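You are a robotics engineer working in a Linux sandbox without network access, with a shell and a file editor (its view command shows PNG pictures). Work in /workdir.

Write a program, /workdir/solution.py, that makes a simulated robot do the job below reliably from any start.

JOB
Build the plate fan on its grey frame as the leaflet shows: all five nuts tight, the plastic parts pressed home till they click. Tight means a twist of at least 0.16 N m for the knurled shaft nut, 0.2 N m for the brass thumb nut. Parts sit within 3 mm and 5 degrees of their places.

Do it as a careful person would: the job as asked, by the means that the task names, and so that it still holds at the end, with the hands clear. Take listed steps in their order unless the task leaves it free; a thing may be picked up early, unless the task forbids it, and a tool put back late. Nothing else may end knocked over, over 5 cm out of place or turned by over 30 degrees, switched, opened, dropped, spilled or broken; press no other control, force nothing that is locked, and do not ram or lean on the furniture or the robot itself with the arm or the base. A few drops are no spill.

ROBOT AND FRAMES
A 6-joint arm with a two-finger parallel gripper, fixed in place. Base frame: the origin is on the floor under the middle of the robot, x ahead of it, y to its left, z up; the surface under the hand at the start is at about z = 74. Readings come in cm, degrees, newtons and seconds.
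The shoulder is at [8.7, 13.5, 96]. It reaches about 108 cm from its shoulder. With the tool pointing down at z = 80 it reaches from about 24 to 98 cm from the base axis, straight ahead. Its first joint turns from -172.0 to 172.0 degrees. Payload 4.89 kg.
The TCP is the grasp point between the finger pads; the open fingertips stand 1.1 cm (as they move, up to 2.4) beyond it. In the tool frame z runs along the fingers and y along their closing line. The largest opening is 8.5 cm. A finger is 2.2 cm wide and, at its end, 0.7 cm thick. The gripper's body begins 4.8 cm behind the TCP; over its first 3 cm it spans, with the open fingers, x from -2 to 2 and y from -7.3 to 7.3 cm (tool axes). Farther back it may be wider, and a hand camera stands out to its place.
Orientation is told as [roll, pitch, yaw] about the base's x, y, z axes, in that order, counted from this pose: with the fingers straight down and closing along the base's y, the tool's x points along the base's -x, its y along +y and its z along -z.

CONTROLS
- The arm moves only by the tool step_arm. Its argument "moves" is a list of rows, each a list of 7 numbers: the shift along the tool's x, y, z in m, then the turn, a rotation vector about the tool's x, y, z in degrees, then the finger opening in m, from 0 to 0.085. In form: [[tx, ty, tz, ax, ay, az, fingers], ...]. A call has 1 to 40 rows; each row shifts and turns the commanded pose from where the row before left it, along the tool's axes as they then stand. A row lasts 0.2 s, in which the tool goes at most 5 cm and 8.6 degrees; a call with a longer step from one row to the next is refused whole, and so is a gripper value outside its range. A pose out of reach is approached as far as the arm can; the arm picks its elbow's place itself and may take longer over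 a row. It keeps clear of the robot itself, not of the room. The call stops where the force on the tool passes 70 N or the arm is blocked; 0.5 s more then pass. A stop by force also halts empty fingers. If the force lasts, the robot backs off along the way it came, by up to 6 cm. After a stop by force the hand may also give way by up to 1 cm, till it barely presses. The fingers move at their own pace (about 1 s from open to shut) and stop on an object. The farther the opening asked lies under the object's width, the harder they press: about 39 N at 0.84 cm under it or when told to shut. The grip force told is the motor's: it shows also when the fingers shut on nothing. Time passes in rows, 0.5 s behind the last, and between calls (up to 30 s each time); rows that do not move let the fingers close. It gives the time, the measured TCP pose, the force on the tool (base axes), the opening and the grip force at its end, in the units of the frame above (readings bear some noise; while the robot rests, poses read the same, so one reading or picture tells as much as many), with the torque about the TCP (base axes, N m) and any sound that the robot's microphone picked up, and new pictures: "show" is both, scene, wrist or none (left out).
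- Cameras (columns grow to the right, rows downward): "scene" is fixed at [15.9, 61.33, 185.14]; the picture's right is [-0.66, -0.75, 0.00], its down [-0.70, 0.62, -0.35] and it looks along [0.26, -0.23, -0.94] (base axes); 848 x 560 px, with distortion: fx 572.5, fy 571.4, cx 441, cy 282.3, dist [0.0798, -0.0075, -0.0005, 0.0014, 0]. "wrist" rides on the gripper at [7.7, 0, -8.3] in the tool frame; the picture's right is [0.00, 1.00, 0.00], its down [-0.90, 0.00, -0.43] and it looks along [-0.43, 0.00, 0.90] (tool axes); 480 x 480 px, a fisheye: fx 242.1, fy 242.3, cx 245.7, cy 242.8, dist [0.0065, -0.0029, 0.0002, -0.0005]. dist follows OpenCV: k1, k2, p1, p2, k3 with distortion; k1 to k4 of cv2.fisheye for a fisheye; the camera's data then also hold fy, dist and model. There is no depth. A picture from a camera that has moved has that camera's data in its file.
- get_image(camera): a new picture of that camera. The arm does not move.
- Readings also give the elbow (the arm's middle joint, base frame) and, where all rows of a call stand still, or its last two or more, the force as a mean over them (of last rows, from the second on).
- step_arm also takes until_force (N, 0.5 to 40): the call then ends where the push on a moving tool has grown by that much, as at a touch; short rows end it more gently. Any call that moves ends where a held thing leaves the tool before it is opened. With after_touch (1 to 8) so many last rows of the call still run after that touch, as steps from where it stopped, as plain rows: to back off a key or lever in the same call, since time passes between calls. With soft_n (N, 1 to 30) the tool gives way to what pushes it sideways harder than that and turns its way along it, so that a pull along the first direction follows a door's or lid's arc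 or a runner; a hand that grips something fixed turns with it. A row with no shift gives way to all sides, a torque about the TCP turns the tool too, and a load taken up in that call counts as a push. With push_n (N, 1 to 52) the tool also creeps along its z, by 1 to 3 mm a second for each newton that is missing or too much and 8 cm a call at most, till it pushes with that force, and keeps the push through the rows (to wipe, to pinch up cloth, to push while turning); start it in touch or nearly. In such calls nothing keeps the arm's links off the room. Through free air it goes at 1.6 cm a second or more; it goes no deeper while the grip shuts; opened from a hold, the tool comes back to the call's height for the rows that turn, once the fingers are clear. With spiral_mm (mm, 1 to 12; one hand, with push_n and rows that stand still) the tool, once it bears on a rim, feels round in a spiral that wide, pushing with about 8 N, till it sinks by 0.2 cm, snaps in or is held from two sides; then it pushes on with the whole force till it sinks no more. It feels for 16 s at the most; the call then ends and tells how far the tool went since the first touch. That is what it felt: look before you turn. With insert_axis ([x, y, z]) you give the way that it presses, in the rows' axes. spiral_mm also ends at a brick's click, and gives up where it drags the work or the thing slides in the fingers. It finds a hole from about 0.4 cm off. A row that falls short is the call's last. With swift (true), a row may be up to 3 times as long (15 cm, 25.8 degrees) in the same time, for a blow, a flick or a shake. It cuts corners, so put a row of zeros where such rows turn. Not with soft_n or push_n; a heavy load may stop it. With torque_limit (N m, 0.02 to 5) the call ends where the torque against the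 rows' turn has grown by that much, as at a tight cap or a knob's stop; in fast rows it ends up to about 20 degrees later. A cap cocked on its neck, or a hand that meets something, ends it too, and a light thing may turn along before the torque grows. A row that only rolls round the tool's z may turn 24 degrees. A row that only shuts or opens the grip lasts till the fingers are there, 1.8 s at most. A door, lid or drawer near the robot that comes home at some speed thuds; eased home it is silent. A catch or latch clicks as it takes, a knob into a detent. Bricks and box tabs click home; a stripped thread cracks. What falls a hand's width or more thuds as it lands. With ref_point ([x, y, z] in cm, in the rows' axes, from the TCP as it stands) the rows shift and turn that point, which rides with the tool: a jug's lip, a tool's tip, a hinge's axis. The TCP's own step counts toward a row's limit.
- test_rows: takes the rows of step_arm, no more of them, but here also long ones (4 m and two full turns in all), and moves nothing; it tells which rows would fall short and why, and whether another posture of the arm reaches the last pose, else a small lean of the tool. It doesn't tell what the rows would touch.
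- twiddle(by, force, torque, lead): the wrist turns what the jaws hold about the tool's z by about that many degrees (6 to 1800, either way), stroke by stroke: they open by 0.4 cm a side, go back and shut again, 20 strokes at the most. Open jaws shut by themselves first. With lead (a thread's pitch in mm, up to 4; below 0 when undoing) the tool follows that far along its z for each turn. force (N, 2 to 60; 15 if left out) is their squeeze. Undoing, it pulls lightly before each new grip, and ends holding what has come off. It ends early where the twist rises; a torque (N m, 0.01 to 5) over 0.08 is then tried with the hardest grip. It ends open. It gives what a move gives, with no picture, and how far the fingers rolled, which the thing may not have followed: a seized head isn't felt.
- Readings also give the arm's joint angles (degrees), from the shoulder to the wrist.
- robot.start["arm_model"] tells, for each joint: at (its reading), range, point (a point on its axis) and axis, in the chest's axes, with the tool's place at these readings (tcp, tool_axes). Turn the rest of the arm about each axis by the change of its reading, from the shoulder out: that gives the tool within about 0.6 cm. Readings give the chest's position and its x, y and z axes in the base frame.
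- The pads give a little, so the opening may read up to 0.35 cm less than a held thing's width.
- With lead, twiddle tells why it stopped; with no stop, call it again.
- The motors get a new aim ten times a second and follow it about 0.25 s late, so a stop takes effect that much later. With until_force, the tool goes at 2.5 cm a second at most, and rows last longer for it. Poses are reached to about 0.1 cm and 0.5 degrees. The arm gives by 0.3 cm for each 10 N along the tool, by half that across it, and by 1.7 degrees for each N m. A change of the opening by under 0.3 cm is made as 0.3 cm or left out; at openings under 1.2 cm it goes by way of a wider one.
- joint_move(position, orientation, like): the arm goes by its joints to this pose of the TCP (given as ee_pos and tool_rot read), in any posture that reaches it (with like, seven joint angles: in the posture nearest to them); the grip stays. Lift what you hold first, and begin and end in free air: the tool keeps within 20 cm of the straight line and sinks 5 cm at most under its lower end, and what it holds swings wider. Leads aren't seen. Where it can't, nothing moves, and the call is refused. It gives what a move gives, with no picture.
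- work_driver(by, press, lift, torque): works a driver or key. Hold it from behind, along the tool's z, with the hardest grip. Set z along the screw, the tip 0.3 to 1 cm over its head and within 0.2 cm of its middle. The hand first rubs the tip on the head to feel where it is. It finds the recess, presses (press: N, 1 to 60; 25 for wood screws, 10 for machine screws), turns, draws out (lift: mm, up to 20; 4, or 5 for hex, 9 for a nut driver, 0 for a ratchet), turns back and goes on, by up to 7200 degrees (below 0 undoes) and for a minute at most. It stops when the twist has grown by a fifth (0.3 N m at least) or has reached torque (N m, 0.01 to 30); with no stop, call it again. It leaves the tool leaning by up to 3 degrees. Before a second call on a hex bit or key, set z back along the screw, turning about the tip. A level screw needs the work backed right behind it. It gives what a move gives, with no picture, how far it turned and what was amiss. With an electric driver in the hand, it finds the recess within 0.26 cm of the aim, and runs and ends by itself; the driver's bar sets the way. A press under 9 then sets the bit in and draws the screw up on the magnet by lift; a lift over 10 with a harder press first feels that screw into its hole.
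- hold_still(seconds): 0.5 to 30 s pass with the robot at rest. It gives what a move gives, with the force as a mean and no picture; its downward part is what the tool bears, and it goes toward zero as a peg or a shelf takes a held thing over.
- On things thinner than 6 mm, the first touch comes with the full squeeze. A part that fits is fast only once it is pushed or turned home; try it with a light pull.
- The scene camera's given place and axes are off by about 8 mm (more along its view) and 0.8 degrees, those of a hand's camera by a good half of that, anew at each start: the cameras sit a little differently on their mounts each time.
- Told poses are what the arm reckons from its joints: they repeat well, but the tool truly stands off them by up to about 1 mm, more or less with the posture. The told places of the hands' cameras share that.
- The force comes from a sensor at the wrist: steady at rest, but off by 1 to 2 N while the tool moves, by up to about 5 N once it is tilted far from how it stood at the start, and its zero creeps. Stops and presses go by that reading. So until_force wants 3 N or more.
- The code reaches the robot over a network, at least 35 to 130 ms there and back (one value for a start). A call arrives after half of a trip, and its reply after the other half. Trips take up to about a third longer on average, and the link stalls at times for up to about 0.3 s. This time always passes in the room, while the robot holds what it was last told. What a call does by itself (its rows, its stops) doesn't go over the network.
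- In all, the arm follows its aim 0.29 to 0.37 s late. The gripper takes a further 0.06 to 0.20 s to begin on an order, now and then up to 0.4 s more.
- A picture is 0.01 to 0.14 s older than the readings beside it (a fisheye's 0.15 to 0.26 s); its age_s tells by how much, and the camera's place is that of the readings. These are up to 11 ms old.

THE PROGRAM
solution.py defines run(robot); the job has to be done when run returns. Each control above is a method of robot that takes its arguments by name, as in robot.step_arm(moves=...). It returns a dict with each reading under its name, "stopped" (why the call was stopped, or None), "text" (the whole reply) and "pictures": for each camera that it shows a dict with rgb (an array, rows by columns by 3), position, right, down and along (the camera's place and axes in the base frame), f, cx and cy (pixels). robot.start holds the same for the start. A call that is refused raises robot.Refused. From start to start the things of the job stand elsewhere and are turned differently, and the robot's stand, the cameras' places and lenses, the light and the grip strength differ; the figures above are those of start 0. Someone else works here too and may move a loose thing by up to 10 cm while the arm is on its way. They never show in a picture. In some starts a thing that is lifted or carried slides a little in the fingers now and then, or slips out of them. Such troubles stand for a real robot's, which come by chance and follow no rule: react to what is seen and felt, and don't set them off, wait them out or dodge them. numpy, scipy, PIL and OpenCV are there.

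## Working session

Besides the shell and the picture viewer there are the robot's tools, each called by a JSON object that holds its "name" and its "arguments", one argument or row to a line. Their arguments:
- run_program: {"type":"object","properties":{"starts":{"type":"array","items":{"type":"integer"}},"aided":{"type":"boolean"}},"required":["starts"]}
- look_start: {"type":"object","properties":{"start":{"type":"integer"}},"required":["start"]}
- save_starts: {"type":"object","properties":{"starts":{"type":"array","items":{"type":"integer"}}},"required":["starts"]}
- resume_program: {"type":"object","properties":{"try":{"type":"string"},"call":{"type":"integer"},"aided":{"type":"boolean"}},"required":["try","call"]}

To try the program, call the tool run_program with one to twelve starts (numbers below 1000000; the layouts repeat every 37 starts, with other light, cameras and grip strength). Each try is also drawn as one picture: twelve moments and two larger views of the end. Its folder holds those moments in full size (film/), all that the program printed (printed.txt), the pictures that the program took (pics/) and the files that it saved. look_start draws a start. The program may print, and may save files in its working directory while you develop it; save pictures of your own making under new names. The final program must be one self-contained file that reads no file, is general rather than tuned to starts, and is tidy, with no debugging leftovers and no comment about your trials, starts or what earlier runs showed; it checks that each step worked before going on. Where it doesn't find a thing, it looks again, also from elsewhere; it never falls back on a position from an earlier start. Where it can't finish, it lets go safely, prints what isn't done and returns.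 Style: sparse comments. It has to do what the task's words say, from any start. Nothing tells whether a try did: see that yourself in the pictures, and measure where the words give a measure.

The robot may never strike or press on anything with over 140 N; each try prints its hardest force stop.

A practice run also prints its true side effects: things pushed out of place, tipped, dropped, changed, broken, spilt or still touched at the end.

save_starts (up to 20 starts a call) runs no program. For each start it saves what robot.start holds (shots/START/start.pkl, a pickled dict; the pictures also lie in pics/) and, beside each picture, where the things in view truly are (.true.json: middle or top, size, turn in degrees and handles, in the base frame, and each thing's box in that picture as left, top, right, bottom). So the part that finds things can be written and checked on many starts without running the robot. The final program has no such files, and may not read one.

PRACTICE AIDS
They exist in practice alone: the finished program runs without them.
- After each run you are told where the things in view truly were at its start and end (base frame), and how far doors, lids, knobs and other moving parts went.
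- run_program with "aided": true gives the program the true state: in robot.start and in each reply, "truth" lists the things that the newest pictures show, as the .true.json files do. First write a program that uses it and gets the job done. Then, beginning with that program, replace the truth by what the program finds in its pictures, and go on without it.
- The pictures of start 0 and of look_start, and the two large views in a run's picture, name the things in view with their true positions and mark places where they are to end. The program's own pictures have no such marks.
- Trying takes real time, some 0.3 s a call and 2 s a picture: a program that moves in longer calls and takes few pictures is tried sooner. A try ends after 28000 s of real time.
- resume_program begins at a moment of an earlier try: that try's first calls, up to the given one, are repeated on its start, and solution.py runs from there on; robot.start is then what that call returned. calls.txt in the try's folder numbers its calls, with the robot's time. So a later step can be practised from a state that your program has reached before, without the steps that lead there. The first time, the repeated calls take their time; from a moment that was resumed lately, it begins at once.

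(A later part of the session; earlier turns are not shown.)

```bash
cd /workdir/dev; cat src/b_arm.py src/c_view.py
```

```text
class Arm:
    """The arm's readings, and its aim: the commanded pose, from which rows are counted."""
    UPPER_AND_FORE, WRIST, HAND, SIDE = 81.7, 10.0, 24.2, 13.3

    def __init__(self, robot):
        self.robot = robot
        self.axis = np.add(robot.start["chest position"], robot.start["arm_model"]["point"][0])
        self.grip = min(robot.start["finger_gap"], 8.5)
        self.aim, self.aim_rot = np.zeros(3), np.eye(3)
        self.heard = ""
        self.take(robot.start)

    def take(self, reply):
        self.reply = reply
        self.heard += str(reply.get("heard", ""))
        self.pos = np.array(reply["ee_pos"], float)
        self.rot = Rotation.from_euler("xyz", reply["tool_rot"], degrees=True).as_matrix() @ DOWN
        self.gap = reply["finger_gap"]
        joints = reply["joint angles"]
        rough = joints[0] - joints[-1]
        self.yaw = rough + wrap(reply["tool_rot"][2] - rough)
        self.tilt = reply["tool_rot"][1]
        if np.linalg.norm(self.pos - self.aim) > 0.2:
            self.aim = self.pos
        if np.degrees(Rotation.from_matrix(self.rot.T @ self.aim_rot).magnitude()) > 0.45:
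            self.aim_rot = self.rot
        return reply

    @property
    def height(self):
        return self.pos[2] - BENCH

    def outward(self, xy):
        """The first joint's angle with the tool over xy."""
        v = np.asarray(xy[:2]) - self.axis[:2]
        return bearing_of(v) - np.degrees(np.arcsin(min(1.0, self.SIDE / np.hypot(*v))))

    def slack(self, pos, yaw=0.0, tilt=0.0):
        """How much farther the arm could stretch at this pose."""
        flange = pos - self.HAND * attitude(yaw, tilt)[:, 2] - self.axis
        along = np.sqrt(np.maximum(flange[..., 0] ** 2 + flange[..., 1] ** 2 - self.SIDE ** 2, 0.0))
        cos, sin = heading(tilt)
        return self.UPPER_AND_FORE - np.hypot(along - self.WRIST * cos, flange[..., 2] - self.WRIST * sin)

    def roll(self, xy, yaw):
        """The last joint's angle at this place and yaw."""
        return wrap(self.outward(xy) - yaw)

    def run(self, poses, **options):
        """Through these poses; False if something stopped it."""
        for i in range(0, len(poses), 40):
            rows = []
            for pos, rot in poses[i:i + 40]:
                turn = Rotation.from_matrix(self.aim_rot.T @ rot).as_rotvec(degrees=True)
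                rows.append([float(v) for v in (*(self.aim_rot.T @ (pos - self.aim) / 100), *turn, self.grip / 100)])
                self.aim, self.aim_rot = pos, rot
            if self.take(self.robot.step_arm(moves=rows, **options))["stopped"]:
                return False
        return True

    def line(self, pos, yaw, tilt):
        """Poses along a straight line, with the last joint turning evenly."""
        for count in range(1, 400):
            t = np.linspace(0, 1, count + 1)
            places = self.aim + t[:, None] * (pos - self.aim)
            swing = np.array([self.outward(place) for place in places])
            yaws = swing + (1 - t) * (self.yaw - swing[0]) + t * (yaw - swing[-1])
            tilts = self.tilt + t * (tilt - self.tilt)
            if np.linalg.norm(places[1] - places[0]) < 3.5 and np.hypot(np.diff(yaws), np.diff(tilts)).max() < 7:
                break
        return [(places[i], attitude(yaws[i], tilts[i])) for i in range(1, count + 1)]

    def move(self, pos, yaw, tilt=0.0, exact=False):
        """Through free air. It lands from a little above, which takes the arm out of its dead band."""
        yaw = self.outward(pos) - self.roll(pos, yaw)
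        rot, goal = attitude(yaw, tilt), pos
        for _ in range(5):
            if not self.run(self.line(goal + 0.6 * UP, yaw, tilt) + [(goal + 0.3 * UP, rot), (goal, rot), (goal, rot)]):
                return False
            miss = (pos - self.pos) * (1, 1, 0.4)
            if np.linalg.norm(miss) < (0.035 if exact else 0.3) and self.aim_rot is rot:
                break
            goal = goal + 0.6 * (pos - self.pos) if self.aim is goal else pos
        return np.linalg.norm(miss) < 0.3

    def rise(self, by, step=4.0, **options):
        """Straight up or down."""
        count = int(abs(by) / step) + 1
        return self.run([(self.aim + by * UP * (i + 1) / count, self.aim_rot) for i in range(count)], **options)

    def stay(self, rows=1, **options):
        return self.run([(self.aim, self.aim_rot)] * rows, **options)

    def fingers(self, gap):
        self.grip = float(np.clip(gap, 0.0, 8.5))
        self.stay()


class View:
    """One picture. A hand camera's place is the TCP plus a lever, its axes the told ones turned by a twist."""

    def __init__(self, picture, arm=None, mount=None):
        self.picture = picture
        self.told = np.array([picture["right"], picture["down"], picture["along"]], float)
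        self.axes, self.pos = self.told, np.array(picture["position"], float)
        rgb = picture["rgb"].astype(np.float32)
        self.usable = np.ones(rgb.shape[:2], np.uint8)
        if arm is not None:
            self.tcp, self.tool = arm.pos, arm.rot
            self.remount(mount)
            self.mask_hand(arm.gap)
        soft = cv2.blur(rgb, (5, 5))
        green = (soft[..., 1] > 1.3 * soft[..., 0]) & (soft[..., 1] > 1.12 * soft[..., 2]) & (soft[..., 1] > 45)
        mat = np.median(soft[green], axis=0) if green.mean() > 0.02 else MAT
        self.rgb = rgb * np.float32(np.divide(MAT, mat))

    def remount(self, mount):
        self.pos = self.tcp + mount[:3] @ self.told
        self.axes = Rotation.from_rotvec(mount[3:6], degrees=True).as_matrix().T @ self.told

    def mask_hand(self, gap):
        rows, cols = np.indices(self.usable.shape)
        self.usable[np.hypot(cols - self.picture["cx"], rows - self.picture["cy"]) > 1.05 * self.picture["f"]] = 0
        for box in hand_points(gap)[:-2]:
            self.usable[self.region(self.tcp + box @ self.tool.T)] = 0
        self.usable = cv2.erode(self.usable, np.ones((5, 5), np.uint8))

    def region(self, points, margin=0):
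        """The pixels that a convex thing with these points covers."""
        mask = np.zeros_like(self.usable)
        cv2.fillConvexPoly(mask, cv2.convexHull(self.project(points).round().astype(np.int32)), 1)
        return cv2.dilate(mask, np.ones((2 * margin + 1,) * 2, np.uint8)) > 0

    def outlines(self):
        soft = cv2.GaussianBlur(np.sqrt(np.maximum(self.rgb, 0) + 4), (0, 0), 0.9)
        return np.tanh(np.sqrt((cv2.Sobel(soft, -1, 1, 0) ** 2 + cv2.Sobel(soft, -1, 0, 1) ** 2).sum(2)) / 6)

    def project(self, points):
        p, k = self.picture, self.picture["dist"]
        x, y, z = np.moveaxis((np.asarray(points) - self.pos) @ self.axes.T, -1, 0)
        if p["model"] == "fisheye":
            r = np.hypot(x, y) + 1e-9
            t = np.arctan2(r, z)
            scale = t * np.polyval([*k[3::-1], 1.0], np.minimum(t * t, 3.0)) / r
            u, v = x * scale, y * scale
        else:
            a, b = np.clip([x, y] / np.maximum(z, 1e-3), -1.5, 1.5)
            r2 = a * a + b * b
            scale = np.polyval([k[4], k[1], k[0], 1.0], r2)
            u = a * scale + 2 * k[2] * a * b + k[3] * (r2 + 2 * a * a)
            v = b * scale + 2 * k[3] * a * b + k[2] * (r2 + 2 * b * b)
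        return np.stack([p["f"] * u + p["cx"], p["fy"] * v + p["cy"]], -1)

    def sample(self, pixels):
        """Colours at a 2-D array of pixels, and which of them show the room."""
        pixels = pixels.astype(np.float32)
        return (cv2.remap(self.rgb, pixels, None, cv2.INTER_CUBIC, borderMode=cv2.BORDER_REPLICATE),
                cv2.remap(self.usable, pixels, None, cv2.INTER_NEAREST) > 0)

    def plan(self, centre, half, height, step):
        """The picture as a map of a level plane: rows along x, columns along y."""
        points = lattice(centre, half, step) + height * UP
        return (points[..., 0], points[..., 1], *self.sample(self.project(points)))


def shades(rgb):
    """Colour as its difference from the bench mat: two hues and, weighted lightly, the brightness."""
    def features(c):
        c = np.maximum(np.asarray(c, np.float32), 0)
        total = c.sum(-1) + 45
        return np.stack([(c[..., 0] - c[..., 1]) / total, (c[..., 2] - c[..., 1]) / total, 0.2 * np.log(total)], -1)
    return features(rgb) - features(MAT)


def foreign(rgb):
    """0 on the mat, even in shadow, up to 1 on anything that is not green."""
    rgb = np.maximum(rgb, 0)
    green = (rgb[..., 1] - np.maximum(rgb[..., 0], 0.8 * rgb[..., 2] + 0.2 * rgb[..., 0])) / (rgb[..., 1] + 12)
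    return np.clip((0.24 - green) / 0.16, 0, 1)


def find_edges(view, points, normals, rims, reach):
    """For each model point the nearby pixel with the strongest step of its tint, and the way across the edge."""
    pixels = view.project(points)
    along = view.project(points + 0.01 * np.cross(normals, UP)) - pixels
    along /= np.linalg.norm(along, axis=1, keepdims=True)
    across = along[:, ::-1] * (1, -1)
    across *= np.sign(((view.project(points + 0.01 * normals) - pixels) * across).sum(1))[:, None]
    steps = np.arange(-reach - 1, reach + 1.01, 0.25)
    grid = pixels[:, None, None] + steps[:, None, None] * across[:, None, None] + np.array([[-1], [0], [1]]) * along[:, None, None]
    rgb, seen = view.sample(grid.reshape(len(points), -1, 2))
    level = (rgb * rims[:, None, 7:]).sum(2).reshape(len(points), -1, 3).mean(2)
    drop = level[:, :-6] - level[:, 6:]
    best = drop.argmax(1)
    inner = np.clip(best, 1, drop.shape[1] - 2)
    before, peak, after = (drop[np.arange(len(points)), inner + i] for i in (-1, 0, 1))
    shift = steps[inner + 3] + 0.125 * (before - after) / np.minimum(before - 2 * peak + after, -1e-6)
    # A low side that faces the camera would blur into the edge above it.
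    side = ((view.project(points - rims[:, 6:7] * UP) - pixels) * across).sum(1)
    expected = seen.all(1) & ((side < 0.5) | (side > 3.5))
    return pixels + shift[:, None] * across, across, expected, expected & (best == inner) & (peak > 5)


def edge_errors(view, points, edges):
    pixels, across, _, found = edges
    return ((view.project(points[found]) - pixels[found]) * across[found]).sum(1)


def fit_rims(view, rims, pose, reaches=(5, 3, 2, 1.5), free=(0, 1, 2), hidden=None):
    """Refines pose (x, y, yaw, rise) on the picture's edges; also gives the share and number of edge points met."""
    pose, free = np.array([*pose, 0.0][:4], float), list(free)
    shown = rims if hidden is None else rims[~hidden(view, placed(rims[:, :3], pose), pose)]

    def points(change):
        moved = pose.copy()
        moved[free] += change
        return placed(shown[:, :3], moved) + moved[3] * UP

    for reach in reaches:
        edges = find_edges(view, points(0), shown[:, 3:6] @ spin(pose[2]).T, shown, reach)
        if edges[3].sum() < 10:
            return pose, 0.0, 0
        fit = least_squares(lambda c: np.r_[edge_errors(view, points(c), edges), 0.1 * c], np.zeros(len(free)),
                            loss="cauchy", f_scale=0.25 * reach)
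        pose[free] += fit.x
    met = int((np.abs(edge_errors(view, points(0), edges)) < 0.7).sum())
    return pose, met / edges[2].sum(), met


def match(view, kind, centre, half, step):
    """Places (likeness, x, y, yaw) where the picture shows the kind's top face with mat round it, the best first."""
    outer = kind.face[0][0]
    margin = 2.6 if kind is IMPELLER else 1.5
    size = int(((np.hypot(*outer) if kind.square else outer) + margin) / step) + 1
    x, y, rgb, seen = view.plan(centre, half + size * step, kind.top, step)
    image = shades(rgb) * seen[..., None]
    energy, mat = (image ** 2).sum(2), (1 - foreign(rgb)) * seen
    u, v = np.indices((2 * size + 1,) * 2) * step - size * step
    blur = max(0.5, np.linalg.norm(view.pos - at(centre, kind.top)) / view.picture["f"] / step)
    best, turn = np.zeros(x.shape, np.float32), np.zeros(x.shape)
    for yaw in np.arange(0, 180, 80 * step) if kind.square else (0.0,):
        c, s = heading(yaw)

        def beyond(extent):
            if kind.square:
                return np.maximum(np.abs(c * u + s * v) - extent[0], np.abs(c * v - s * u) - extent[1])
            return np.hypot(u, v) - extent

        face = np.zeros((*u.shape, 3), np.float32) + np.float32(MAT)
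        for extent, colour in kind.face:
            face += np.clip(0.5 - beyond(extent) / step, 0, 1)[..., None] * (colour - face)
        window = np.float32(beyond(outer) < (0.0 if kind in (GUARD, IMPELLER) else 0.8))
        model = shades(cv2.GaussianBlur(face, (0, 0), blur)) * window[..., None]
        common = sum(cv2.filter2D(image[..., i], -1, model[..., i]) for i in range(3))
        likeness = 2 * common / (cv2.filter2D(energy, -1, window) + (model ** 2).sum())
        if kind is not GUARD:
            around = np.float32(np.abs(beyond(outer) - margin + 0.5) < 0.5)
            likeness *= np.minimum(cv2.filter2D(mat, -1, around / around.sum()) / 0.62, 1)
        turn[likeness > best] = yaw
        best = np.maximum(best, likeness)
    peaks = (best > 0.6) & (best == cv2.dilate(best, np.ones((size, size), np.uint8))) & seen
    peaks &= np.hypot(x - centre[0], y - centre[1]) <= half
    return sorted(zip(best[peaks].tolist(), x[peaks], y[peaks], turn[peaks]), reverse=True)


def search_frame(view, centre, half, step=0.35):
    """The frame's likeliest pose near centre: solid where its plate and ring are, mat in its openings and round it."""
    size = int(18 / step)
    u, v = np.indices((2 * size + 1,) * 2) * step - size * step
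    layers = []
    for height in (0.4, 5.5):
        x, y, rgb, seen = view.plan(centre, half + size * step, height, step)
        layers.append(np.float32((2 * foreign(rgb) - 1) * seen))
    ring = np.float32(np.abs(np.hypot(u, v) - 8.05) < 0.35)
    ring_score = cv2.filter2D(layers[1], -1, ring / ring.sum())
    best = (-1.0, None)
    for yaw in range(0, 360, 4):
        c, s = heading(yaw)
        a, b = c * u + s * v, c * v - s * u
        solid = frame_relief(a, b) > 0
        near = cv2.dilate(np.uint8(solid), np.ones((int(4 / step),) * 2, np.uint8)) > 0
        middle = np.hypot(u, v) < 7.0
        model = sum(sign * mask / mask.sum() for sign, mask in (
            (1, solid & ~middle), (-1, near & ~solid & ~middle), (0.7, solid & middle), (-0.7, ~solid & middle)))
        score = (cv2.filter2D(layers[0], -1, np.float32(model)) + 0.6 * ring_score) / 4
        score[np.hypot(x - centre[0], y - centre[1]) > half] = -1
        i = np.unravel_index(score.argmax(), score.shape)
        best = max(best, (float(score[i]), (x[i], y[i], yaw)), key=lambda item: item[0])
    return best


def behind_frame(fitted):
    """A test for points that the frame or its fitted parts hide from a view."""
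    def hidden(view, points, pose):
        rays = view.pos - points
        rises = np.r_[np.arange(0.45, 6, 0.2), np.arange(6, 11, 0.4)]
        samples = points[:, None] + rises[:, None] * (rays / rays[:, 2:])[:, None]
        x, y, z = np.moveaxis(local(samples, pose), -1, 0)
        return (frame_relief(x, y, fitted) > z).any(1)
    return hidden


def calibrate(views, poses, mount):
    """The hand camera's mount and the frame's pose, from views of the bare frame with its pose in each."""
    rims, hidden = frame_rims(), behind_frame(())
    shown = [rims[~hidden(view, placed(rims[:, :3], pose), pose)] for view, pose in zip(views, poses)]
    state = np.r_[mount, poses[0][:3]]

    def errors(state):
        for view in views:
            view.remount(state)
        return np.concatenate([edge_errors(view, placed(r[:, :3], state[6:]), e) for view, r, e in zip(views, shown, edges)]
                              + [state[:6] - mount])

    for scale, reach in ((3.0, 2.0), (0.5, 3.0), (0.4, 2.0), (0.35, 1.5)):
        edges = [find_edges(view, placed(r[:, :3], pose) + pose[3] * UP, r[:, 3:6] @ spin(pose[2]).T, r, reach)
                 for view, r, pose in zip(views, shown, poses)]
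        state = least_squares(errors, state, loss="cauchy", f_scale=scale).x
        met = (np.abs(errors(state)) < 0.7).sum() / sum(e[2].sum() for e in edges)
        poses = [(*state[6:], 0.0)] * len(views)
    return state[:6], state[6:], met



def guard_turn(view, centre):
    """The guard's yaw, from the four arms that stand out of its rim."""
    yaws = np.arange(0.0, 90.0, 0.5)
    angles = (yaws[:, None] + (45, 135, 225, 315)).ravel()
    spots = np.multiply.outer(np.linspace(9.0, 10.7, 6), np.c_[heading(angles).T, 0 * angles]) + at(centre, 3.55)
    rgb, seen = view.sample(view.project(spots))
    dark = ((foreign(rgb) - 0.3) * seen).reshape(6, -1, 4).sum((0, 2))
    return yaws[np.convolve(np.r_[dark[-4:], dark, dark[:4]], np.ones(9), "valid").argmax()]


def fit_part(view, kind, pose, reaches=(3, 2, 1.5)):
    pose, share, _ = fit_rims(view, part_rims(kind), pose, reaches, (0, 1, 2) if kind.period else (0, 1))
    return pose[:3], share


@dataclass(eq=False)
class Find:
    kind: Kind
    pose: tuple
    likeness: float
    rival: float = 0.0    # by how much another kind fits that place better

    @property
    def rank(self):
        return self.likeness - 2 * self.rival

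    @property
    def sure(self):
        return self.likeness > 0.72 and not self.rival


def identify(view, kinds, centre, half, step):
    finds = [Find(kind, pose, likeness) for kind in kinds for likeness, *pose in match(view, kind, centre, half, step)]
    for find in finds:
        find.rival = max(other.likeness - find.likeness for other in finds
                         if apart(other.pose, find.pose) < min(max(other.kind.bulk, find.kind.bulk), 8.5))
    return [find for find in finds if find.rank > 0.55]


class Ground:
    """Where a view shows the mat, and the bench: the mat with the things that lie on it."""
    STEP = 0.3

    def __init__(self, view, centre, half):
        x, y, rgb, seen = view.plan(centre, half, 0.0, self.STEP)
        self.eye, self.corner = view.pos, np.array([x[0, 0], y[0, 0]])
        self.mat = (foreign(cv2.blur(rgb, (2, 2))) < 0.5) & seen
        self.bench = binary_fill_holes(self.mat)

    def islands(self):
        _, _, stats, middles = cv2.connectedComponentsWithStats(np.uint8(self.bench & ~self.mat))
        area = stats[1:, cv2.CC_STAT_AREA] * self.STEP ** 2
        return list(self.corner + self.STEP * middles[1:, ::-1][(area > 0.9) & (area < 400)])

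    def behind(self, layer, points):
        """Whether the layer (mat or bench) is seen through each point, so that nothing else stands there."""
        drop = np.maximum(self.eye[2] - points[..., 2:], 1e-3)
        feet = self.eye[:2] + (points[..., :2] - self.eye[:2]) * (self.eye[2] - BENCH) / drop
        cells = np.clip((feet - self.corner) / self.STEP + 1.5, 0, len(layer) + 1).astype(int)
        return np.pad(layer, 1)[cells[..., 0], cells[..., 1]]


class Hold:
    """A part in the fingers, and how it looked there when they had shut."""

    def __init__(self, kind, pose, arm, view):
        self.kind, self.source, self.yaw = kind, pose, arm.yaw
        self.foot = arm.rot.T @ (at(pose, 0) - arm.pos) * (1, 0, 1)
        turn = pose[2] - arm.yaw
        self.turn = 90 * round(turn / 90) if kind.square else turn if kind is GUARD else 0.0
        face = rim(kind.rims[0] if kind.square else kind.width / 2, kind.top, 0.0, PALE)[:, :3]
        self.pixels = np.nonzero(view.region(placed(face, pose), 3) & (view.usable > 0))
        self.looks = view.outlines()[self.pixels]
        body = rim(kind.rims[0] if kind.square else kind.bulk, 0.0, 0.0, PALE)[:, :3]
        self.hides = view.region(placed(np.vstack([body, body + kind.height * UP]), pose), 6)

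    def slide(self, view):
        """By how many pixels it has slid along the pads; infinite if it no longer looks the same."""
        rows, cols = self.pixels
        outlines, shifts = view.outlines(), np.arange(-40, 41)
        alike = [np.corrcoef(self.looks, outlines[rows + shift, cols])[0, 1] for shift in shifts]
        return abs(shifts[np.argmax(alike)]) if max(alike) > 0.42 else np.inf
```

```bash
cd /workdir/dev; cat src/d_site.py src/e_job.py
```

```text
class Site:
    """What is known of the bench, and the moves by which the hand looks at it."""

    def __init__(self, robot):
        self.robot, self.arm = robot, Arm(robot)
        wrist = robot.start["pictures"]["wrist"]
        lever = np.subtract(wrist["position"], self.arm.pos)
        self.camera = self.arm.rot.T @ lever
        self.mount = np.r_[np.array([wrist["right"], wrist["down"], wrist["along"]]) @ lever, 0.0, 0.0, 0.0]
        self.frame = self.hold = None
        self.fitted, self.loose, self.grounds = [], [], []

    @property
    def hang(self):
        """How far the fingertips or the held part reach below the TCP."""
        return 3.0 if self.hold is None else -(self.arm.rot @ self.hold.foot)[2]

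    def in_reach(self, points, spare=1.5):
        return self.arm.slack(np.asarray(points) * (1, 1, 0) + (BENCH + SAFE + 5) * UP) > spare

    def lift(self):
        if self.arm.height < SAFE + self.hang - 0.2:
            self.arm.rise(SAFE + self.hang - self.arm.height, 1.5)

    def travel(self, pos, yaw, tilt=0.0, exact=False):
        """Up, across and, feeling for anything in the way, down."""
        self.lift()
        above = at(pos, max(SAFE + self.hang, pos[2] - BENCH))
        if not self.arm.move(above, yaw, tilt):
            return False
        if above[2] > pos[2] + 0.7 and not self.arm.rise(pos[2] + 0.6 - self.arm.aim[2], 0.5, until_force=6):
            return False
        return self.arm.move(pos, yaw, tilt, exact) if exact or above[2] > pos[2] else True

    def picture(self):
        view = View(self.robot.get_image(camera="wrist")["pictures"]["wrist"], self.arm, self.mount)
        if self.hold is not None:
            view.usable[self.hold.hides] = 0
        return view

    def scene(self):
        return View(self.robot.get_image(camera="scene")["pictures"]["scene"])

    def look(self, xy, height, yaw=None):
        """A picture with the camera over xy, or as near to that as the arm reaches."""
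        arm, out = self.arm, self.arm.outward(xy)
        for yaw, tilt in ((out, 0), (out + 155, 0), (out + 155, 25)) if yaw is None else ((yaw, 0),):
            pos = at(xy, height) - attitude(yaw, tilt) @ self.camera
            pos[2] = max(pos[2], BENCH + SAFE + self.hang)
            if arm.slack(pos, yaw, tilt) > 1.5:
                break
        away = np.r_[heading(bearing_of(pos - arm.axis)), 0.0]
        while arm.slack(pos, yaw, tilt) < 1.5:
            pos -= away
        while apart(pos, arm.axis) < 25:
            pos += away
        self.travel(pos, arm.outward(pos) - np.clip(arm.roll(pos, yaw), -165, 165), tilt)
        return self.picture()

    def find_frame(self):
        arm = self.arm
        for swing in (None, -20, 50, 10, -50):
            if swing is not None:
                self.travel(at(arm.axis[:2] + 40 * heading(swing), 32), swing)
            scene = self.scene()
            middle = scene.pos + scene.axes[2] * (BENCH - scene.pos[2]) / scene.axes[2][2]
            score, pose = search_frame(scene, middle if self.frame is None else self.frame, 50, 0.5)
            if score > 0.4:
                view = self.look(pose, 34)
                score, pose = search_frame(view, pose, 12, 0.3)
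                if score > 0.5:
                    self.frame = np.array(pose)
                    return view
        raise Failed("the frame was not found")

    def calibrate(self):
        for _ in range(3):
            views = [self.find_frame()]
            centre, out = self.frame[:2], self.arm.outward(self.frame)
            views += [self.look(centre, 24.5, out + turn) for turn in (-135, -45, 45, 135)]
            views += [self.look(centre + 9 * heading(out + turn), 28, out) for turn in (-90, 90)]
            poses = [fit_rims(view, frame_rims(), search_frame(view, centre, 2.5, 0.25)[1], free=(0, 1, 2, 3),
                              hidden=behind_frame(()))[0] for view in views]
            mount, frame, met = calibrate(views, poses, self.mount)
            if met > 0.78:
                self.mount, self.frame = mount, frame
                self.grounds += [Ground(view, frame, 45) for view in views]
                return
        raise Failed("the frame could not be measured")

    def fit_frame(self, view):
        return fit_rims(view, frame_rims(), self.frame, (7, 4, 2.5, 1.5), hidden=behind_frame(self.fitted))

    def measure_frame(self, place, yaw):
        """The frame lies loose, so it is measured anew for every part."""
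        for _ in range(3):
            if any(step.kind is GUARD for step in self.fitted):
                xy = placed([*place, 0.0], self.frame)
                yaw = bearing_of(xy[:2] - self.frame[:2])
            else:
                xy = self.frame
            for turn in (0, 90, -90):
                pose, share, met = self.fit_frame(self.look(xy, 24.5, yaw + turn))
                if share > 0.65 and met > 70:
                    self.frame = pose[:3]
                    return
            self.find_frame()
        raise Failed("the frame could not be measured")

    def note(self, view, centre, half, step):
        kinds = {step.kind for step in LEAFLET[len(self.fitted):]}
        finds = [find for find in identify(view, kinds, centre, half, step) if apart(find.pose, self.frame) > 10]
        self.loose += finds
        return finds

    def survey(self, spacing, height):
        """Looks from above at everything that lies on the mat, and at whatever those looks bring into sight."""
        self.grounds.append(Ground(self.scene(), self.frame, 75))
        spots = [spot for ground in self.grounds for spot in ground.islands()]
        done = []
        while True:
            spots = [spot for spot in spots if 9 < apart(spot, self.frame) < 70 and apart(spot, self.arm.axis) < 107
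                     and all(apart(spot, other) > spacing for other in done)]
            if not spots:
                return
            last = max(spots, key=lambda spot: bearing_of(spot - self.arm.axis[:2]))
            done.append(np.mean([spot for spot in spots if apart(spot, last) < spacing], axis=0))
            view = self.look(done[-1], height)
            self.note(view, done[-1], spacing + 8, 0.0045 * height)
            self.grounds.append(Ground(view, done[-1], 55))
            spots += self.grounds[-1].islands()

    def locate(self, kind):
        """The pose of a loose part of this kind, measured from straight above."""
        for spacing, height in ((16, 36), (11, 31), (8, 27), (None, None)):
            for _ in range(12):
                guesses = [find for find in self.loose if find.kind is kind]
                if not guesses:
                    break
                xy = max(guesses, key=lambda find: find.rank).pose
                view = self.look(xy, 24)
                self.loose = [find for find in self.loose if apart(find.pose, xy) > 9]
                finds = [find for find in self.note(view, xy, 13, 0.1) if apart(find.pose, xy) < 2.5]
                for find in finds:
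                    if find.kind is kind and find.sure:
                        x, y, yaw = find.pose
                        pose, share = fit_part(view, kind, (x, y, guard_turn(view, (x, y)) if kind is GUARD else yaw))
                        if share > 0.35:
                            find.pose = pose
                            return pose
                self.loose = [find for find in self.loose if find.kind is not kind or find not in finds]
            if spacing:
                self.survey(spacing, height)
        raise Failed(f"no {kind.name} was found")

    def relief(self, points, frame=True, skip=None):
        """Height of the frame and of the loose parts, but for the one at skip, over points of the bench."""
        x, y, _ = np.moveaxis(local(points, self.frame), -1, 0)
        heights = frame_relief(x, y, self.fitted) * frame
        for find in self.loose:
            if find.sure and (skip is None or apart(find.pose, skip) > 2):
                x, y, _ = np.moveaxis(local(points, find.pose), -1, 0)
                solids = [(np.hypot(x, y) < GUARD.bulk, 3.7)] if find.kind is GUARD else []
                for mask, height in solids + part_solids(find.kind, x, y):
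                    heights = np.maximum(heights, mask * height)
        return heights

    def on_bench(self, points):
        return np.any([ground.behind(ground.bench, points) for ground in self.grounds], axis=0)

    def crowding(self, grasps, gap, part):
        """For each pose of the hand, how near it comes to known things and how much of it is in unseen space."""
        points = lattice(part, 16, 0.4).reshape(-1, 3)
        heights = self.relief(points, skip=part)
        tops = (points + heights[:, None] * UP)[heights > 0]
        boxes, costs = hand_boxes(gap), []
        body = hand_points(gap + 1)[:-1].reshape(-1, 3) * (1.15, 1.1, 1)
        for pos, yaw, tilt in grasps:
            rot = attitude(yaw, tilt)
            near = ((tops - pos) @ rot)[:, None]
            outside = np.maximum(np.maximum((boxes[:, 0] - near) * (1, 1, 0), near - boxes[:, 1]), 0)
            room = np.linalg.norm(outside, axis=2).min(initial=2.0)
            costs.append(np.interp(room, (0, 0.5, 1.2, 2), (300, 40, 4, 0)) + (~self.on_bench(pos + body @ rot.T)).sum())
        return np.array(costs)

    def free_spot(self, kind, near):
        """A bare piece of the mat that the upright hand reaches."""
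        points = lattice(self.frame, 60, 1.0)
        room = distance_transform_edt(self.on_bench(points) & (self.relief(points) == 0))
        usable = self.in_reach(points, 4) & (np.linalg.norm((points - self.arm.axis)[..., :2], axis=2) > 30)
        spots = points[usable & (room > kind.bulk + 1)]
        costs = np.hypot(*(spots[:, :2] - near[:2]).T) - 8 * np.minimum(room[usable & (room > kind.bulk + 1)], kind.bulk + 6)
        for _ in range(6 if len(spots) else 0):
            spot = spots[costs.argmin()]
            ground = Ground(self.look(spot, 24 + kind.bulk), spot, kind.bulk + 4)
            patch = lattice(spot, kind.bulk + 1, 0.3).reshape(-1, 3)
            patch = patch[np.linalg.norm(patch - spot, axis=1) < kind.bulk + 1]
            if (~ground.behind(ground.mat, patch)).sum() < 2 + 0.01 * len(patch):
                return spot
            costs[np.linalg.norm(spots - spot, axis=1) < 6] += 1000
        raise Failed(f"no room was found to set the {kind.name} down")


class Job(Site):
    def plan_grasp(self, kind, pose, gap):
        """The least crowded pose of the hand round the part; beyond upright reach it leans outward."""
        arm, out = self.arm, self.arm.outward(pose)
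        if kind.square:
            yaws = pose[2] + np.array([0, 180]) + (90 if kind.rims[0][0] < kind.rims[0][1] else 0)
        else:
            yaws = out + np.arange(-160, 161, 10)
        grasps = []
        for yaw in yaws:
            roll = abs(arm.roll(pose, yaw))
            for tilt in (0,) if self.in_reach(at(pose, 0)) else range(10, 51, 5):
                fingers = attitude(yaw, tilt)[:, 2]
                tips = at(pose, kind.tips + 1.1 * heading(tilt)[1]) + fingers * (1, 1, 0)
                pos = tips - tip_length(kind.width) * fingers
                slack = min(arm.slack(pos, yaw, tilt), arm.slack(pos + (SAFE + 1) * UP, yaw, tilt))
                if roll < 168 and (not tilt or slack > 1.5 and (roll > 125 or kind.square)):
                    grasps.append((pos, yaw, tilt))
                    break
        if not grasps:
            raise Failed(f"the {kind.name} lies out of reach")
        effort = [abs(arm.roll(pose, yaw)) / 200 + tilt / 5 for _, yaw, tilt in grasps]
        return grasps[np.argmin(self.crowding(grasps, gap, pose) + effort)]

    def grasp(self, kind, pose):
        arm, gap = self.arm, min(8.5, kind.width + 1.6)
        pos, yaw, tilt = self.plan_grasp(kind, pose, gap)
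        arm.fingers(gap)
        if not self.travel(pos + (kind.height - kind.tips + 0.8) * UP, yaw, tilt, exact=not tilt):
            return False
        seen, share = fit_part(self.picture(), kind, pose, (5, 3, 2, 1.5))
        if share < 0.25 or apart(seen, pose) > (0.5 if tilt else 0.25):
            return False
        if not arm.rise(pos[2] - arm.pos[2], 0.3, until_force=5):
            return False
        arm.fingers(kind.width - 1.5)
        if abs(arm.gap - kind.width) > 0.35:
            arm.fingers(gap)
            return False
        self.hold = Hold(kind, pose, arm, self.picture())
        self.loose = [find for find in self.loose if apart(find.pose, pose) > 2]
        self.lift()
        return True

    def holding(self):
        return abs(self.arm.gap - self.hold.kind.width) < 0.5

    def let_go(self):
        self.arm.fingers(self.hold.kind.width + 1.0)
        self.hold = None

    def put_down(self, spot):
        arm, hold = self.arm, self.hold
        if self.holding():
            yaw = arm.outward(spot) - arm.roll(arm.pos, arm.yaw) if arm.tilt > 5 else hold.yaw
            tilt = arm.tilt if arm.tilt > 5 else 0.0
            if self.travel(at(spot, 2.5) - attitude(yaw, tilt) @ hold.foot, yaw, tilt):
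                arm.rise(-3.0, 0.15, until_force=4)
        self.loose.append(Find(hold.kind, (*spot[:2], 0.0), 1.0))
        self.let_go()
        self.lift()

    def pick(self, kind):
        for _ in range(10):
            pose = self.locate(kind)
            if self.in_reach(at(pose, 0)):
                if self.grasp(kind, pose):
                    return
            else:
                spot = self.free_spot(kind, pose)
                if self.grasp(kind, pose):
                    self.put_down(spot)
        raise Failed(f"the {kind.name} could not be picked up")

    def seat_yaw(self, step):
        period = step.kind.period or 90
        out = self.arm.outward(placed([*step.place, 0.0], self.frame))
        return out + wrap(self.frame[2] - self.hold.turn - out, period)

    def seat(self, step, foot):
        """The TCP's place and yaw that hold the part over its seat, with its foot at this height."""
        yaw = self.seat_yaw(step)
        return placed([*step.place, foot], self.frame) - attitude(yaw) @ self.hold.foot, yaw

    def lower(self, step):
        """Down until the part rests; where it hangs on an edge, the hand pushes lightly, then feels for the hole."""
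        arm = self.arm
        if step.snug < step.clear - 1:
            if arm.rise(step.snug + 0.9 + self.hang - arm.height, 0.3, until_force=4):
                arm.move(*self.seat(step, step.snug + 0.3), exact=True)
        stalls = 0
        while stalls < 3 and self.holding():
            before = arm.height
            arm.rise(step.rest - 0.3 + self.hang - arm.height, 0.15, until_force=4)
            if arm.height - self.hang < step.rest + 0.2:
                arm.stay(3, push_n=5)
                return arm.height - self.hang > step.home - 0.3 and self.holding()
            if before - arm.height < 0.1:
                stalls += 1
                if stalls == 1:
                    arm.stay(4, push_n=8)
                elif stalls == 2:
                    arm.stay(4, push_n=8, spiral_mm=2.5)
        return False

    def insert(self, step):
        arm = self.arm
        for _ in range(2):
            if not self.holding():
                return False
            if step.kind is not GUARD:
                self.measure_frame(step.place, self.seat_yaw(step))
            if not self.holding() or not self.travel(*self.seat(step, step.clear + 0.6), exact=True):
                return False
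            if self.hold.slide(self.picture()) > 1:
                return False
            if self.lower(step):
                return True
            self.lift()
        return False

    def feel_top(self, step):
        """Sets the fingertips on the part's top and gives its foot's height."""
        arm, kind = self.arm, step.kind
        gap = {IMPELLER: 4.5, NUT: 1.4, THUMB: 1.2}.get(kind, 0.0)
        length = kind.height + tip_length(gap)
        arm.rise(step.rest + length + 0.6 - arm.height, 1.0)
        arm.fingers(gap)
        arm.rise(step.home - step.rest - 1.0, 0.15, until_force=4)
        return arm.height - length

    def press(self, step):
        arm = self.arm
        self.let_go()
        self.feel_top(step)
        for force in range(8, 37, 4):
            if "snap" in arm.heard or "click" in arm.heard:
                break
            arm.stay(5, push_n=force)
        if "snap" not in arm.heard and "click" not in arm.heard:
            raise Failed(f"the {step.kind.name} did not click")

    def tighten(self, step):
        arm = self.arm
        self.hold = None
        for _ in range(7):
            reply = arm.take(self.robot.twiddle(by=1800, lead=step.pitch, torque=step.twist))
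            arm.grip = arm.gap
            if "rose to the torque" in reply["text"]:
                if self.feel_top(step) < step.home + 0.25:
                    return
                break
        raise Failed(f"the {step.kind.name} did not go tight on its seat")

    def fit(self, step):
        for _ in range(8):
            if step.kind is GUARD:
                self.measure_frame(step.place, self.arm.outward(self.frame))
            self.pick(step.kind)
            self.arm.heard = ""
            if self.insert(step):
                break
            self.put_down(self.hold.source)
        else:
            raise Failed(f"the {step.kind.name} did not go onto its seat")
        if step.pressed:
            self.press(step)
        elif step.pitch:
            self.tighten(step)
        else:
            self.let_go()
        self.lift()
        self.fitted.append(step)

    def build(self):
        if self.frame is None:
            self.calibrate()
        for step in LEAFLET[len(self.fitted):]:
            self.fit(step)

    def withdraw(self):
        if self.hold is not None:
            self.put_down(self.hold.source)
        self.lift()


def run(robot):
    job = Job(robot)
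    try:
        job.build()
    except (Failed, robot.Refused) as trouble:
        left = ", ".join(step.kind.name for step in LEAFLET[len(job.fitted):])
        print(f"Stopped: {trouble}. Not fitted: {left}.")
    else:
        print("The fan is built.")
    job.withdraw()
```

```bash
cd /workdir/dev; cat tracer.py spy.py load.py pv.py t1.py; cat ../solution.py; ls ../runs ../shots | head -60
```

```text
import pickle,time,os,sys,numpy as np
import fan
from spy import Spy
def fmt(x):
    if isinstance(x,fan.Step): return f'{x.kind.name}@{x.place}'
    if isinstance(x,fan.Kind): return x.name
    if isinstance(x,fan.View): return 'view'
    if isinstance(x,(tuple,list,np.ndarray)): return '('+' '.join(fmt(y) for y in x)+')'
    if isinstance(x,(float,np.floating)): return f'{x:.2f}'
    return str(x)
def run(robot,state=None,body=None,pics=True):
    spy=Spy(robot); t0=time.time(); ev=open('events.txt','w'); jobs=[]
    def say(*a):
        l=f'{spy.n} '+' '.join(a); ev.write(l+'\n'); ev.flush(); spy.note(l)
    def hook(cls,name,extra=None):
        fn=getattr(cls,name)
        def w(self,*a,**k):
            try: r=fn(self,*a,**k)
            except Exception as e: say(name,*map(fmt,a),'RAISED',repr(e)); raise
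            say(name,*map(fmt,a),'->',fmt(r),extra(self,r) if extra else ''); return r
        setattr(cls,name,w)
    J=fan.Job
    for n in ('locate','free_spot','put_down','insert','feel_top','survey','bring_near','recover'):
        if hasattr(J,n): hook(J,n)
    hook(J,'grasp',lambda s,r:f'gap {s.arm.gap} yaw {s.arm.yaw:.0f} tilt {s.arm.tilt:.0f} '+(fmt(s.hold.foot) if s.hold else ''))
    hook(J,'lower',lambda s,r:f'foot {s.arm.height-s.hang:.2f} F {s.arm.reply["contact_force"]}')
    hook(J,'fit_frame',lambda s,r:'d'+fmt(r[0][:3]-s.frame)); hook(fan.Hold,'slide')
    hook(J,'calibrate',lambda s,r:fmt(s.mount)+fmt(s.frame)); hook(J,'find_frame',lambda s,r:fmt(s.frame))
    hook(J,'press',lambda s,r:f'F {s.arm.reply["contact_force"]} h {s.arm.height:.2f} {s.arm.heard}'); hook(J,'tighten')
    fp=fan.fit_part
    def fit_part(view,kind,pose,*a):
        r=fp(view,kind,pose,*a); say('fit_part',kind.name,'d'+fmt(r[0]-pose),fmt(r[1])); return r
    fan.fit_part=fit_part
    pic=J.picture
    def picture(s):
        v=pic(s); tag=sys._getframe(1).f_code.co_name
        if tag=='look': tag=sys._getframe(2).f_code.co_name.strip('<>')
        if pics: pickle.dump(dict(tag=tag,cam=v.picture,ee=s.arm.pos,rot=s.arm.rot,gap=s.arm.gap,mount=s.mount,frame=s.frame,n=len(s.fitted),truth=spy.last.get('truth')),open(f'p{spy.n:04d}_{tag}.pkl','wb'))
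        return v
    J.picture=picture
    fit=J.fit
    def fit2(s,step):
        fit(s,step); say('DONE',fmt(step),f'real {time.time()-t0:.0f}s cpu {time.process_time():.0f}s')
        pickle.dump(dict(mount=s.mount,frame=s.frame,n=len(s.fitted),loose=[(f.kind.name,f.pose,f.likeness,f.rival) for f in s.loose],grounds=s.grounds,camera=s.camera),open(f'state{spy.n}.pkl','wb'))
    J.fit=fit2
    init=J.__init__
    def init2(s,r):
        if state:
            st=pickle.load(open(state,'rb')); K={q.kind.name:q.kind for q in fan.LEAFLET}
            s.robot=r; s.arm=fan.Arm(r); s.hold=None
            s.mount,s.frame,s.grounds,s.camera=st['mount'],st['frame'],st['grounds'],st['camera']; s.fitted=list(fan.LEAFLET[:st['n']]); s.loose=[fan.Find(K[a],*b) for a,*b in st['loose']]
        else: init(s,r)
    J.__init__=init2
    if body: body(J(spy),say)
    else: fan.run(spy)
    print(f'real {time.time()-t0:.0f}s')
import numpy as np,time,pickle
class Spy:
    """logs every call into log.txt"""
    def __init__(s,r):
        s.r=r; s.start=r.start; s.Refused=r.Refused; s.n=0; s.f=open('log.txt','w'); s.truth={}; s.last=None; s.t0=time.time()
    def note(s,*a):
        s.f.write('# '+' '.join(str(x) for x in a)+'\n'); s.f.flush()
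    def __getattr__(s,name):
        fn=getattr(s.r,name)
        def call(**k):
            o=fn(**k); s.n+=1; s.last=o
            kk={a:b for a,b in k.items() if a!='moves'}
            l=f"{s.n} {name[:4]} {len(k['moves']) if 'moves' in k else ''} {kk if kk else ''}"
            if 'ee_pos' in o:
                p=np.array(o['ee_pos'])-(0,0,74)
                l+=f" p{p.round(2).tolist()} r{np.round(o['tool_rot'],1).tolist()} F{np.round(o.get('mean force',o['contact_force']),1).tolist()} M{np.round(o['moment'],2).tolist()} g{o['finger_gap']}/{o['grasp_force']}"
                ex=[x for x in o['text'].split('\n') if not x.startswith(('time','ee_pos','tool_rot','contact_force','moment','finger_gap','grasp_force','joint angles','elbow','chest','mean force','truth'))]
                if ex: l+=' | '+' | '.join(ex)[:400]
            s.f.write(l+'\n'); s.f.flush()
            if 'truth' in o and name=='get_image': s.seen=o['truth']
            return o
        return call
import pickle,numpy as np,types,time,cv2
from fan import *
from mont import mont
def load(path):
    D=pickle.load(open(path,'rb')); st=D['start']; w=st['pictures']['wrist']
    told=np.array([w['right'],w['down'],w['along']])
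    D['mount']=np.r_[told@(w['position']-st['ee_pos']),0,0,0]
    return D
def mk(d,mount):
    if d['cam']['model']!='fisheye': return View(d['cam'])
    a=types.SimpleNamespace(pos=np.array(d['ee']),rot=np.array([d['cam'][k] for k in('right','down','along')]).T@np.array([[0,1,0],[-.9028,0,-.4301],[-.4301,0,.9028]]),gap=d['gap'])
    return View(d['cam'],a,mount)
def overlay(v,P,k=2,col=(255,0,0),im=None,mask=True):
    if im is None:
        im=np.clip(v.rgb,0,255).astype('u1')
        if mask: im[v.usable==0]=im[v.usable==0]//2+np.array([60,0,60],'u1')
        im=cv2.resize(im,None,fx=k,fy=k,interpolation=cv2.INTER_CUBIC)
    for u in v.project(P): cv2.circle(im,tuple(int(round(x)) for x in (u+.5)*k-.5),1,col,-1)
    return im
import glob
def V(f):
    d=pickle.load(open(f,'rb')); a=types.SimpleNamespace(pos=d['ee'],rot=d['rot'],gap=d['gap']); v=View(d['cam'],a,d['mount']); v.d=d; return v
def P(run,pat=''): return [f for f in sorted(glob.glob(f'/workdir/runs/{run}/p[0-9]*.pkl')) if pat in f.split('/')[-1]]
import pickle,glob,sys,cv2,numpy as np
from mont import mont
run,pat,n=sys.argv[1],sys.argv[2].split(','),int(sys.argv[3])
crop=[int(x) for x in sys.argv[4].split(',')] if len(sys.argv)>4 else (0,480,0,480)
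size=int(sys.argv[5]) if len(sys.argv)>5 else 360
fs=[f for f in sorted(glob.glob(f'../runs/{run}/p[0-9]*.pkl')) if any(p in f.split('/')[-1] for p in pat)]
mont([pickle.load(open(f,'rb'))['cam']['rgb'][crop[0]:crop[1],crop[2]:crop[3]] for f in fs],n,'a.png',size=size,labels=[f.split('/')[-1][:-4] for f in fs])
from load import *
ims=[]
for f in P('014_start0')[-8:]:
    v=V(f); print(f[-25:],v.d['n'])
    if 'measure' in f:
        R=frame_rims(); Q=placed(R[:,:3],v.d['frame']); h=behind_frame(LEAFLET[:v.d['n']])(v,Q,v.d['frame']); ims.append(overlay(v,Q[~h],k=1))
    if 'find' in f: print(search_frame(v,v.d['frame'],12,.3)); ims.append(overlay(v,np.zeros((1,3)),k=1))
mont(ims[:6],3,'a.png')
import sys
sys.path.insert(0,'/workdir/dev')
def run(robot):
    from fan import Arm,np,at,attitude,Rotation,heading
    a=Arm(robot)
    def test(pos,yaw,tilt):
        poses=a.line(at(pos,18),yaw,tilt)[::-3][::-1]+[(pos,attitude(yaw,tilt))]; p,r=a.aim,a.aim_rot; rows=[]
        for q,s in poses:
            rows.append([float(v) for v in (*(r.T@(q-p)/100),*Rotation.from_matrix(r.T@s).as_rotvec(degrees=True),.035)]); p,r=q,s
        return robot.test_rows(moves=rows)
    for xy in ((28.9,13.5),(26,13.5),(26,0),(28,-10),(28,25),(31,8)):
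        o=a.outward(xy)
        print(xy,[''.join('.' if 'every row' in test(at(xy,2.6),o+d,t)['text'] else 'X' for d in range(-160,161,20)) for t in (0,15,30)])
    o=test(at((26,13.5),2.6),160,0); print(o.keys(),o['text'][:600])
    o=test(at((46,13.5),2.6),0,0); print(o.keys(),o['text'][:600])
../runs:
002_start1
003_start0
004_start0
005_start0
006_start0
007_start0
007_start10
007_start2
007_start4
007_start7
007_start9
008_start0
009_start0
010_start0
011_start0
012_start0
013_start0
014_start0
014_start2
015_start2

../shots:
0
1
10
11
2
3
4
5
6
7
8
9
```

View /workdir/start0/pics/000_scene.png

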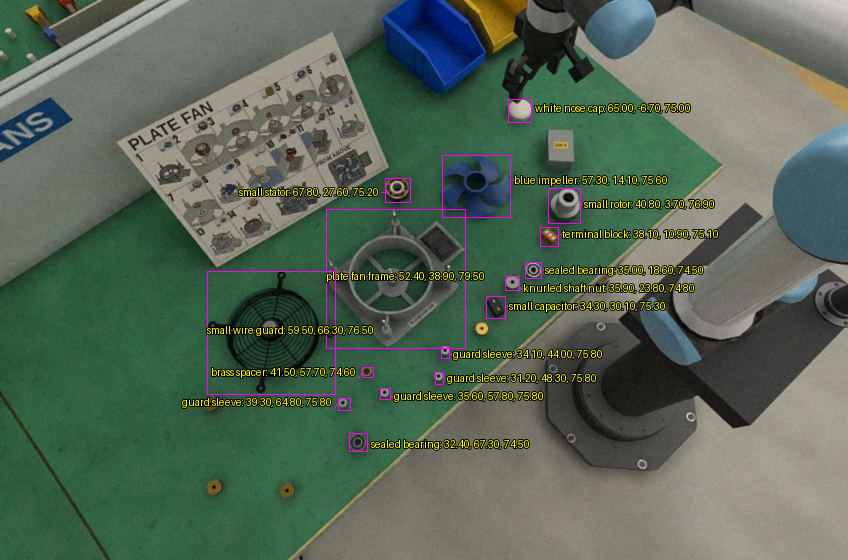

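```bash
cd /workdir; ls runs/014_start0 | tr '\n' ' ' | cut -c1-3000; echo; tail -40 runs/014_start0/events.txt | cut -c1-200; ls runs/015_start2; cat runs/015_start2/printed.txt
```

```text
calls.txt events.txt film film.png log.txt p0003_find_frame.pkl p0005_calibrate.pkl p0007_calibrate.pkl p0009_calibrate.pkl p0011_calibrate.pkl p0013_calibrate.pkl p0015_calibrate.pkl p0018_survey.pkl p0020_survey.pkl p0022_survey.pkl p0024_survey.pkl p0026_survey.pkl p0028_survey.pkl p0030_survey.pkl p0033_survey.pkl p0036_survey.pkl p0038_survey.pkl p0040_survey.pkl p0044_locate.pkl p0053_grasp.pkl p0056_grasp.pkl p0059_measure_frame.pkl p0063_insert.pkl p0073_locate.pkl p0080_grasp.pkl p0083_grasp.pkl p0086_measure_frame.pkl p0090_insert.pkl p0098_locate.pkl p0105_grasp.pkl p0108_grasp.pkl p0111_measure_frame.pkl p0119_insert.pkl p0127_locate.pkl p0137_grasp.pkl p0140_grasp.pkl p0143_measure_frame.pkl p0148_insert.pkl p0157_locate.pkl p0166_grasp.pkl p0169_grasp.pkl p0172_measure_frame.pkl p0180_insert.pkl p0192_locate.pkl p0201_grasp.pkl p0204_grasp.pkl p0207_measure_frame.pkl p0215_insert.pkl p0226_locate.pkl p0233_grasp.pkl p0236_grasp.pkl p0239_measure_frame.pkl p0247_insert.pkl p0264_locate.pkl p0271_grasp.pkl p0274_grasp.pkl p0277_measure_frame.pkl p0285_insert.pkl p0298_locate.pkl p0304_grasp.pkl p0307_grasp.pkl p0310_measure_frame.pkl p0318_insert.pkl p0332_locate.pkl p0338_grasp.pkl p0341_grasp.pkl p0344_measure_frame.pkl p0352_insert.pkl p0372_locate.pkl p0377_grasp.pkl p0380_grasp.pkl p0383_measure_frame.pkl p0388_insert.pkl p0403_locate.pkl p0410_grasp.pkl p0413_grasp.pkl p0416_measure_frame.pkl p0424_insert.pkl p0432_locate.pkl p0437_grasp.pkl p0440_grasp.pkl p0443_measure_frame.pkl p0448_insert.pkl p0455_locate.pkl p0463_grasp.pkl p0466_grasp.pkl p0469_measure_frame.pkl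 p0475_insert.pkl p0482_locate.pkl p0488_grasp.pkl p0491_grasp.pkl p0494_measure_frame.pkl p0498_insert.pkl p0506_measure_frame.pkl p0508_locate.pkl p0517_grasp.pkl p0520_grasp.pkl p0526_insert.pkl p0532_locate.pkl p0542_grasp.pkl p0545_grasp.pkl p0548_measure_frame.pkl p0550_measure_frame.pkl p0552_measure_frame.pkl p0555_find_frame.pkl p0559_find_frame.pkl p0563_find_frame.pkl p0567_find_frame.pkl p0571_find_frame.pkl pics printed.txt solution.py state125.pkl state155.pkl state190.pkl state224.pkl state261.pkl state295.pkl state329.pkl state369.pkl state400.pkl state429.pkl state453.pkl state479.pkl state503.pkl state530.pkl state71.pkl state96.pkl 

451 lower sleeve@(-8.0, -8.0) -> True foot 5.59 F [-1.3, 0.1, 5.9]
451 insert sleeve@(-8.0, -8.0) -> True 
453 DONE sleeve@(-8.0, -8.0) real 1052s cpu 85s
455 fit_part sleeve d(0.01 -0.05 0.00) 1.00
455 locate sleeve -> (39.33 64.74 0.00) 
463 fit_part sleeve d(-0.02 -0.01 0.00) 0.98
467 grasp sleeve (39.33 64.74 0.00) -> True gap 1.6 yaw 52 tilt 0 (0.06 -0.00 3.87)
469 fit_frame view -> ((52.37 41.94 270.35 0.00) 0.93 388) d(0.00 0.01 0.04)
475 slide view -> 0 
477 lower sleeve@(8.0, -8.0) -> True foot 5.67 F [-1.6, 0.4, 6.3]
477 insert sleeve@(8.0, -8.0) -> True 
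479 DONE sleeve@(8.0, -8.0) real 1085s cpu 86s
482 fit_part sleeve d(0.03 0.03 0.00) 1.00
482 locate sleeve -> (34.09 43.97 0.00) 
488 fit_part sleeve d(-0.01 0.01 0.00) 0.94
492 grasp sleeve (34.09 43.97 0.00) -> True gap 1.6 yaw 63 tilt -0 (-0.00 -0.00 3.85)
494 fit_frame view -> ((52.38 41.94 270.34 0.00) 0.93 378) d(0.01 -0.00 -0.00)
498 slide view -> 0 
501 lower sleeve@(-8.0, 8.0) -> True foot 5.58 F [-1.2, 0.0, 4.8]
501 insert sleeve@(-8.0, 8.0) -> True 
503 DONE sleeve@(-8.0, 8.0) real 1118s cpu 87s
506 fit_frame view -> ((52.37 41.91 270.34 0.00) 0.91 360) d(-0.01 -0.03 -0.00)
508 fit_part guard d(0.04 0.01 0.12) 0.80
508 locate guard -> (59.48 66.23 89.12) 
517 fit_part guard d(-0.02 0.03 -0.04) 0.65
521 grasp guard (59.48 66.23 89.12) -> True gap 3.59 yaw 42 tilt 0 (-0.01 -0.00 6.34)
526 slide view -> 0 
528 lower guard@(0.0, 0.0) -> True foot 6.02 F [-0.6, 0.0, 3.4]
528 insert guard@(0.0, 0.0) -> True 
530 DONE guard@(0.0, 0.0) real 1156s cpu 87s
532 fit_part thumb nut d(0.05 -0.03 0.00) 0.95
532 locate thumb nut -> (34.28 81.58 0.00) 
542 fit_part thumb nut d(-0.01 -0.00 0.00) 0.75
546 grasp thumb nut (34.28 81.58 0.00) -> True gap 2.44 yaw 62 tilt 0 (0.02 0.00 2.66)
548 fit_frame view -> ((52.38 41.92 270.34 0.00) 0.87 55) d(0.01 0.01 -0.00)
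550 fit_frame view -> ((52.41 41.91 270.30 0.00) 0.84 57) d(0.04 -0.00 -0.05)
552 fit_frame view -> ((52.38 41.92 270.42 0.00) 0.84 66) d(0.01 0.01 0.07)
571 find_frame RAISED Failed('the frame was not found')
571 insert thumb nut@(8.0, 8.0) RAISED Failed('the frame was not found')
577 put_down (34.28 81.58 0.00) -> None 
calls.txt
film
film.png
pics
printed.txt
solution.py
(28.9, 13.5) ['XXXXXXXXXXXXXXXXX', 'XXXXX.........XXX', 'XXXXX..........XX']
(26, 13.5) ['XXXXXXXXXXXXXXXXX', 'XXXXXXX......XXXX', 'XXXXXX........XXX']
(26, 0) ['XXXXXXXXXXXXXXXXX', 'XXXXXXXXXXXXXXXXX', 'XXXXXXX.......XXX']
(28, -10) ['XXXXXXXXXXXXXXXXX', 'XXXXXXX......XXXX', 'XXXXXX........XXX']
(28, 25) ['.................', 'XX...............', 'XXX.............X']
(31, 8) ['XXXXXXXXXXXXXXXXX', 'XXXXXX........XXX', 'XXXXX..........XX']
dict_keys(['stopped', 'text', 'would fall short', 'truth', 'pictures']) would fall short: row 9 (row 9: the arm would meet the robot's body; short by 6.8 cm and 0.0 degrees; another posture of the arm reaches the last pose)
dict_keys(['stopped', 'text', 'every row is in reach', 'truth', 'pictures']) every row is in reach
```

```bash
cd /workdir/dev; python3 t1.py
```

```text
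0/p0548_measure_frame.pkl 16
0/p0550_measure_frame.pkl 16
0/p0552_measure_frame.pkl 16
art0/p0555_find_frame.pkl 16
(0.43345242738723755, (np.float64(52.66859703485031), np.float64(41.61496134017687), 268))
art0/p0559_find_frame.pkl 16
(0.4301993250846863, (np.float64(52.66859703485031), np.float64(41.61496134017687), 268))
art0/p0563_find_frame.pkl 16
(0.43336713314056396, (np.float64(52.36859703485031), np.float64(41.914961340176866), 272))
art0/p0567_find_frame.pkl 16
(0.43312764167785645, (np.float64(52.66859703485031), np.float64(41.61496134017687), 268))
art0/p0571_find_frame.pkl 16
(0.4301178455352783, (np.float64(52.66859703485031), np.float64(41.61496134017687), 268))
```

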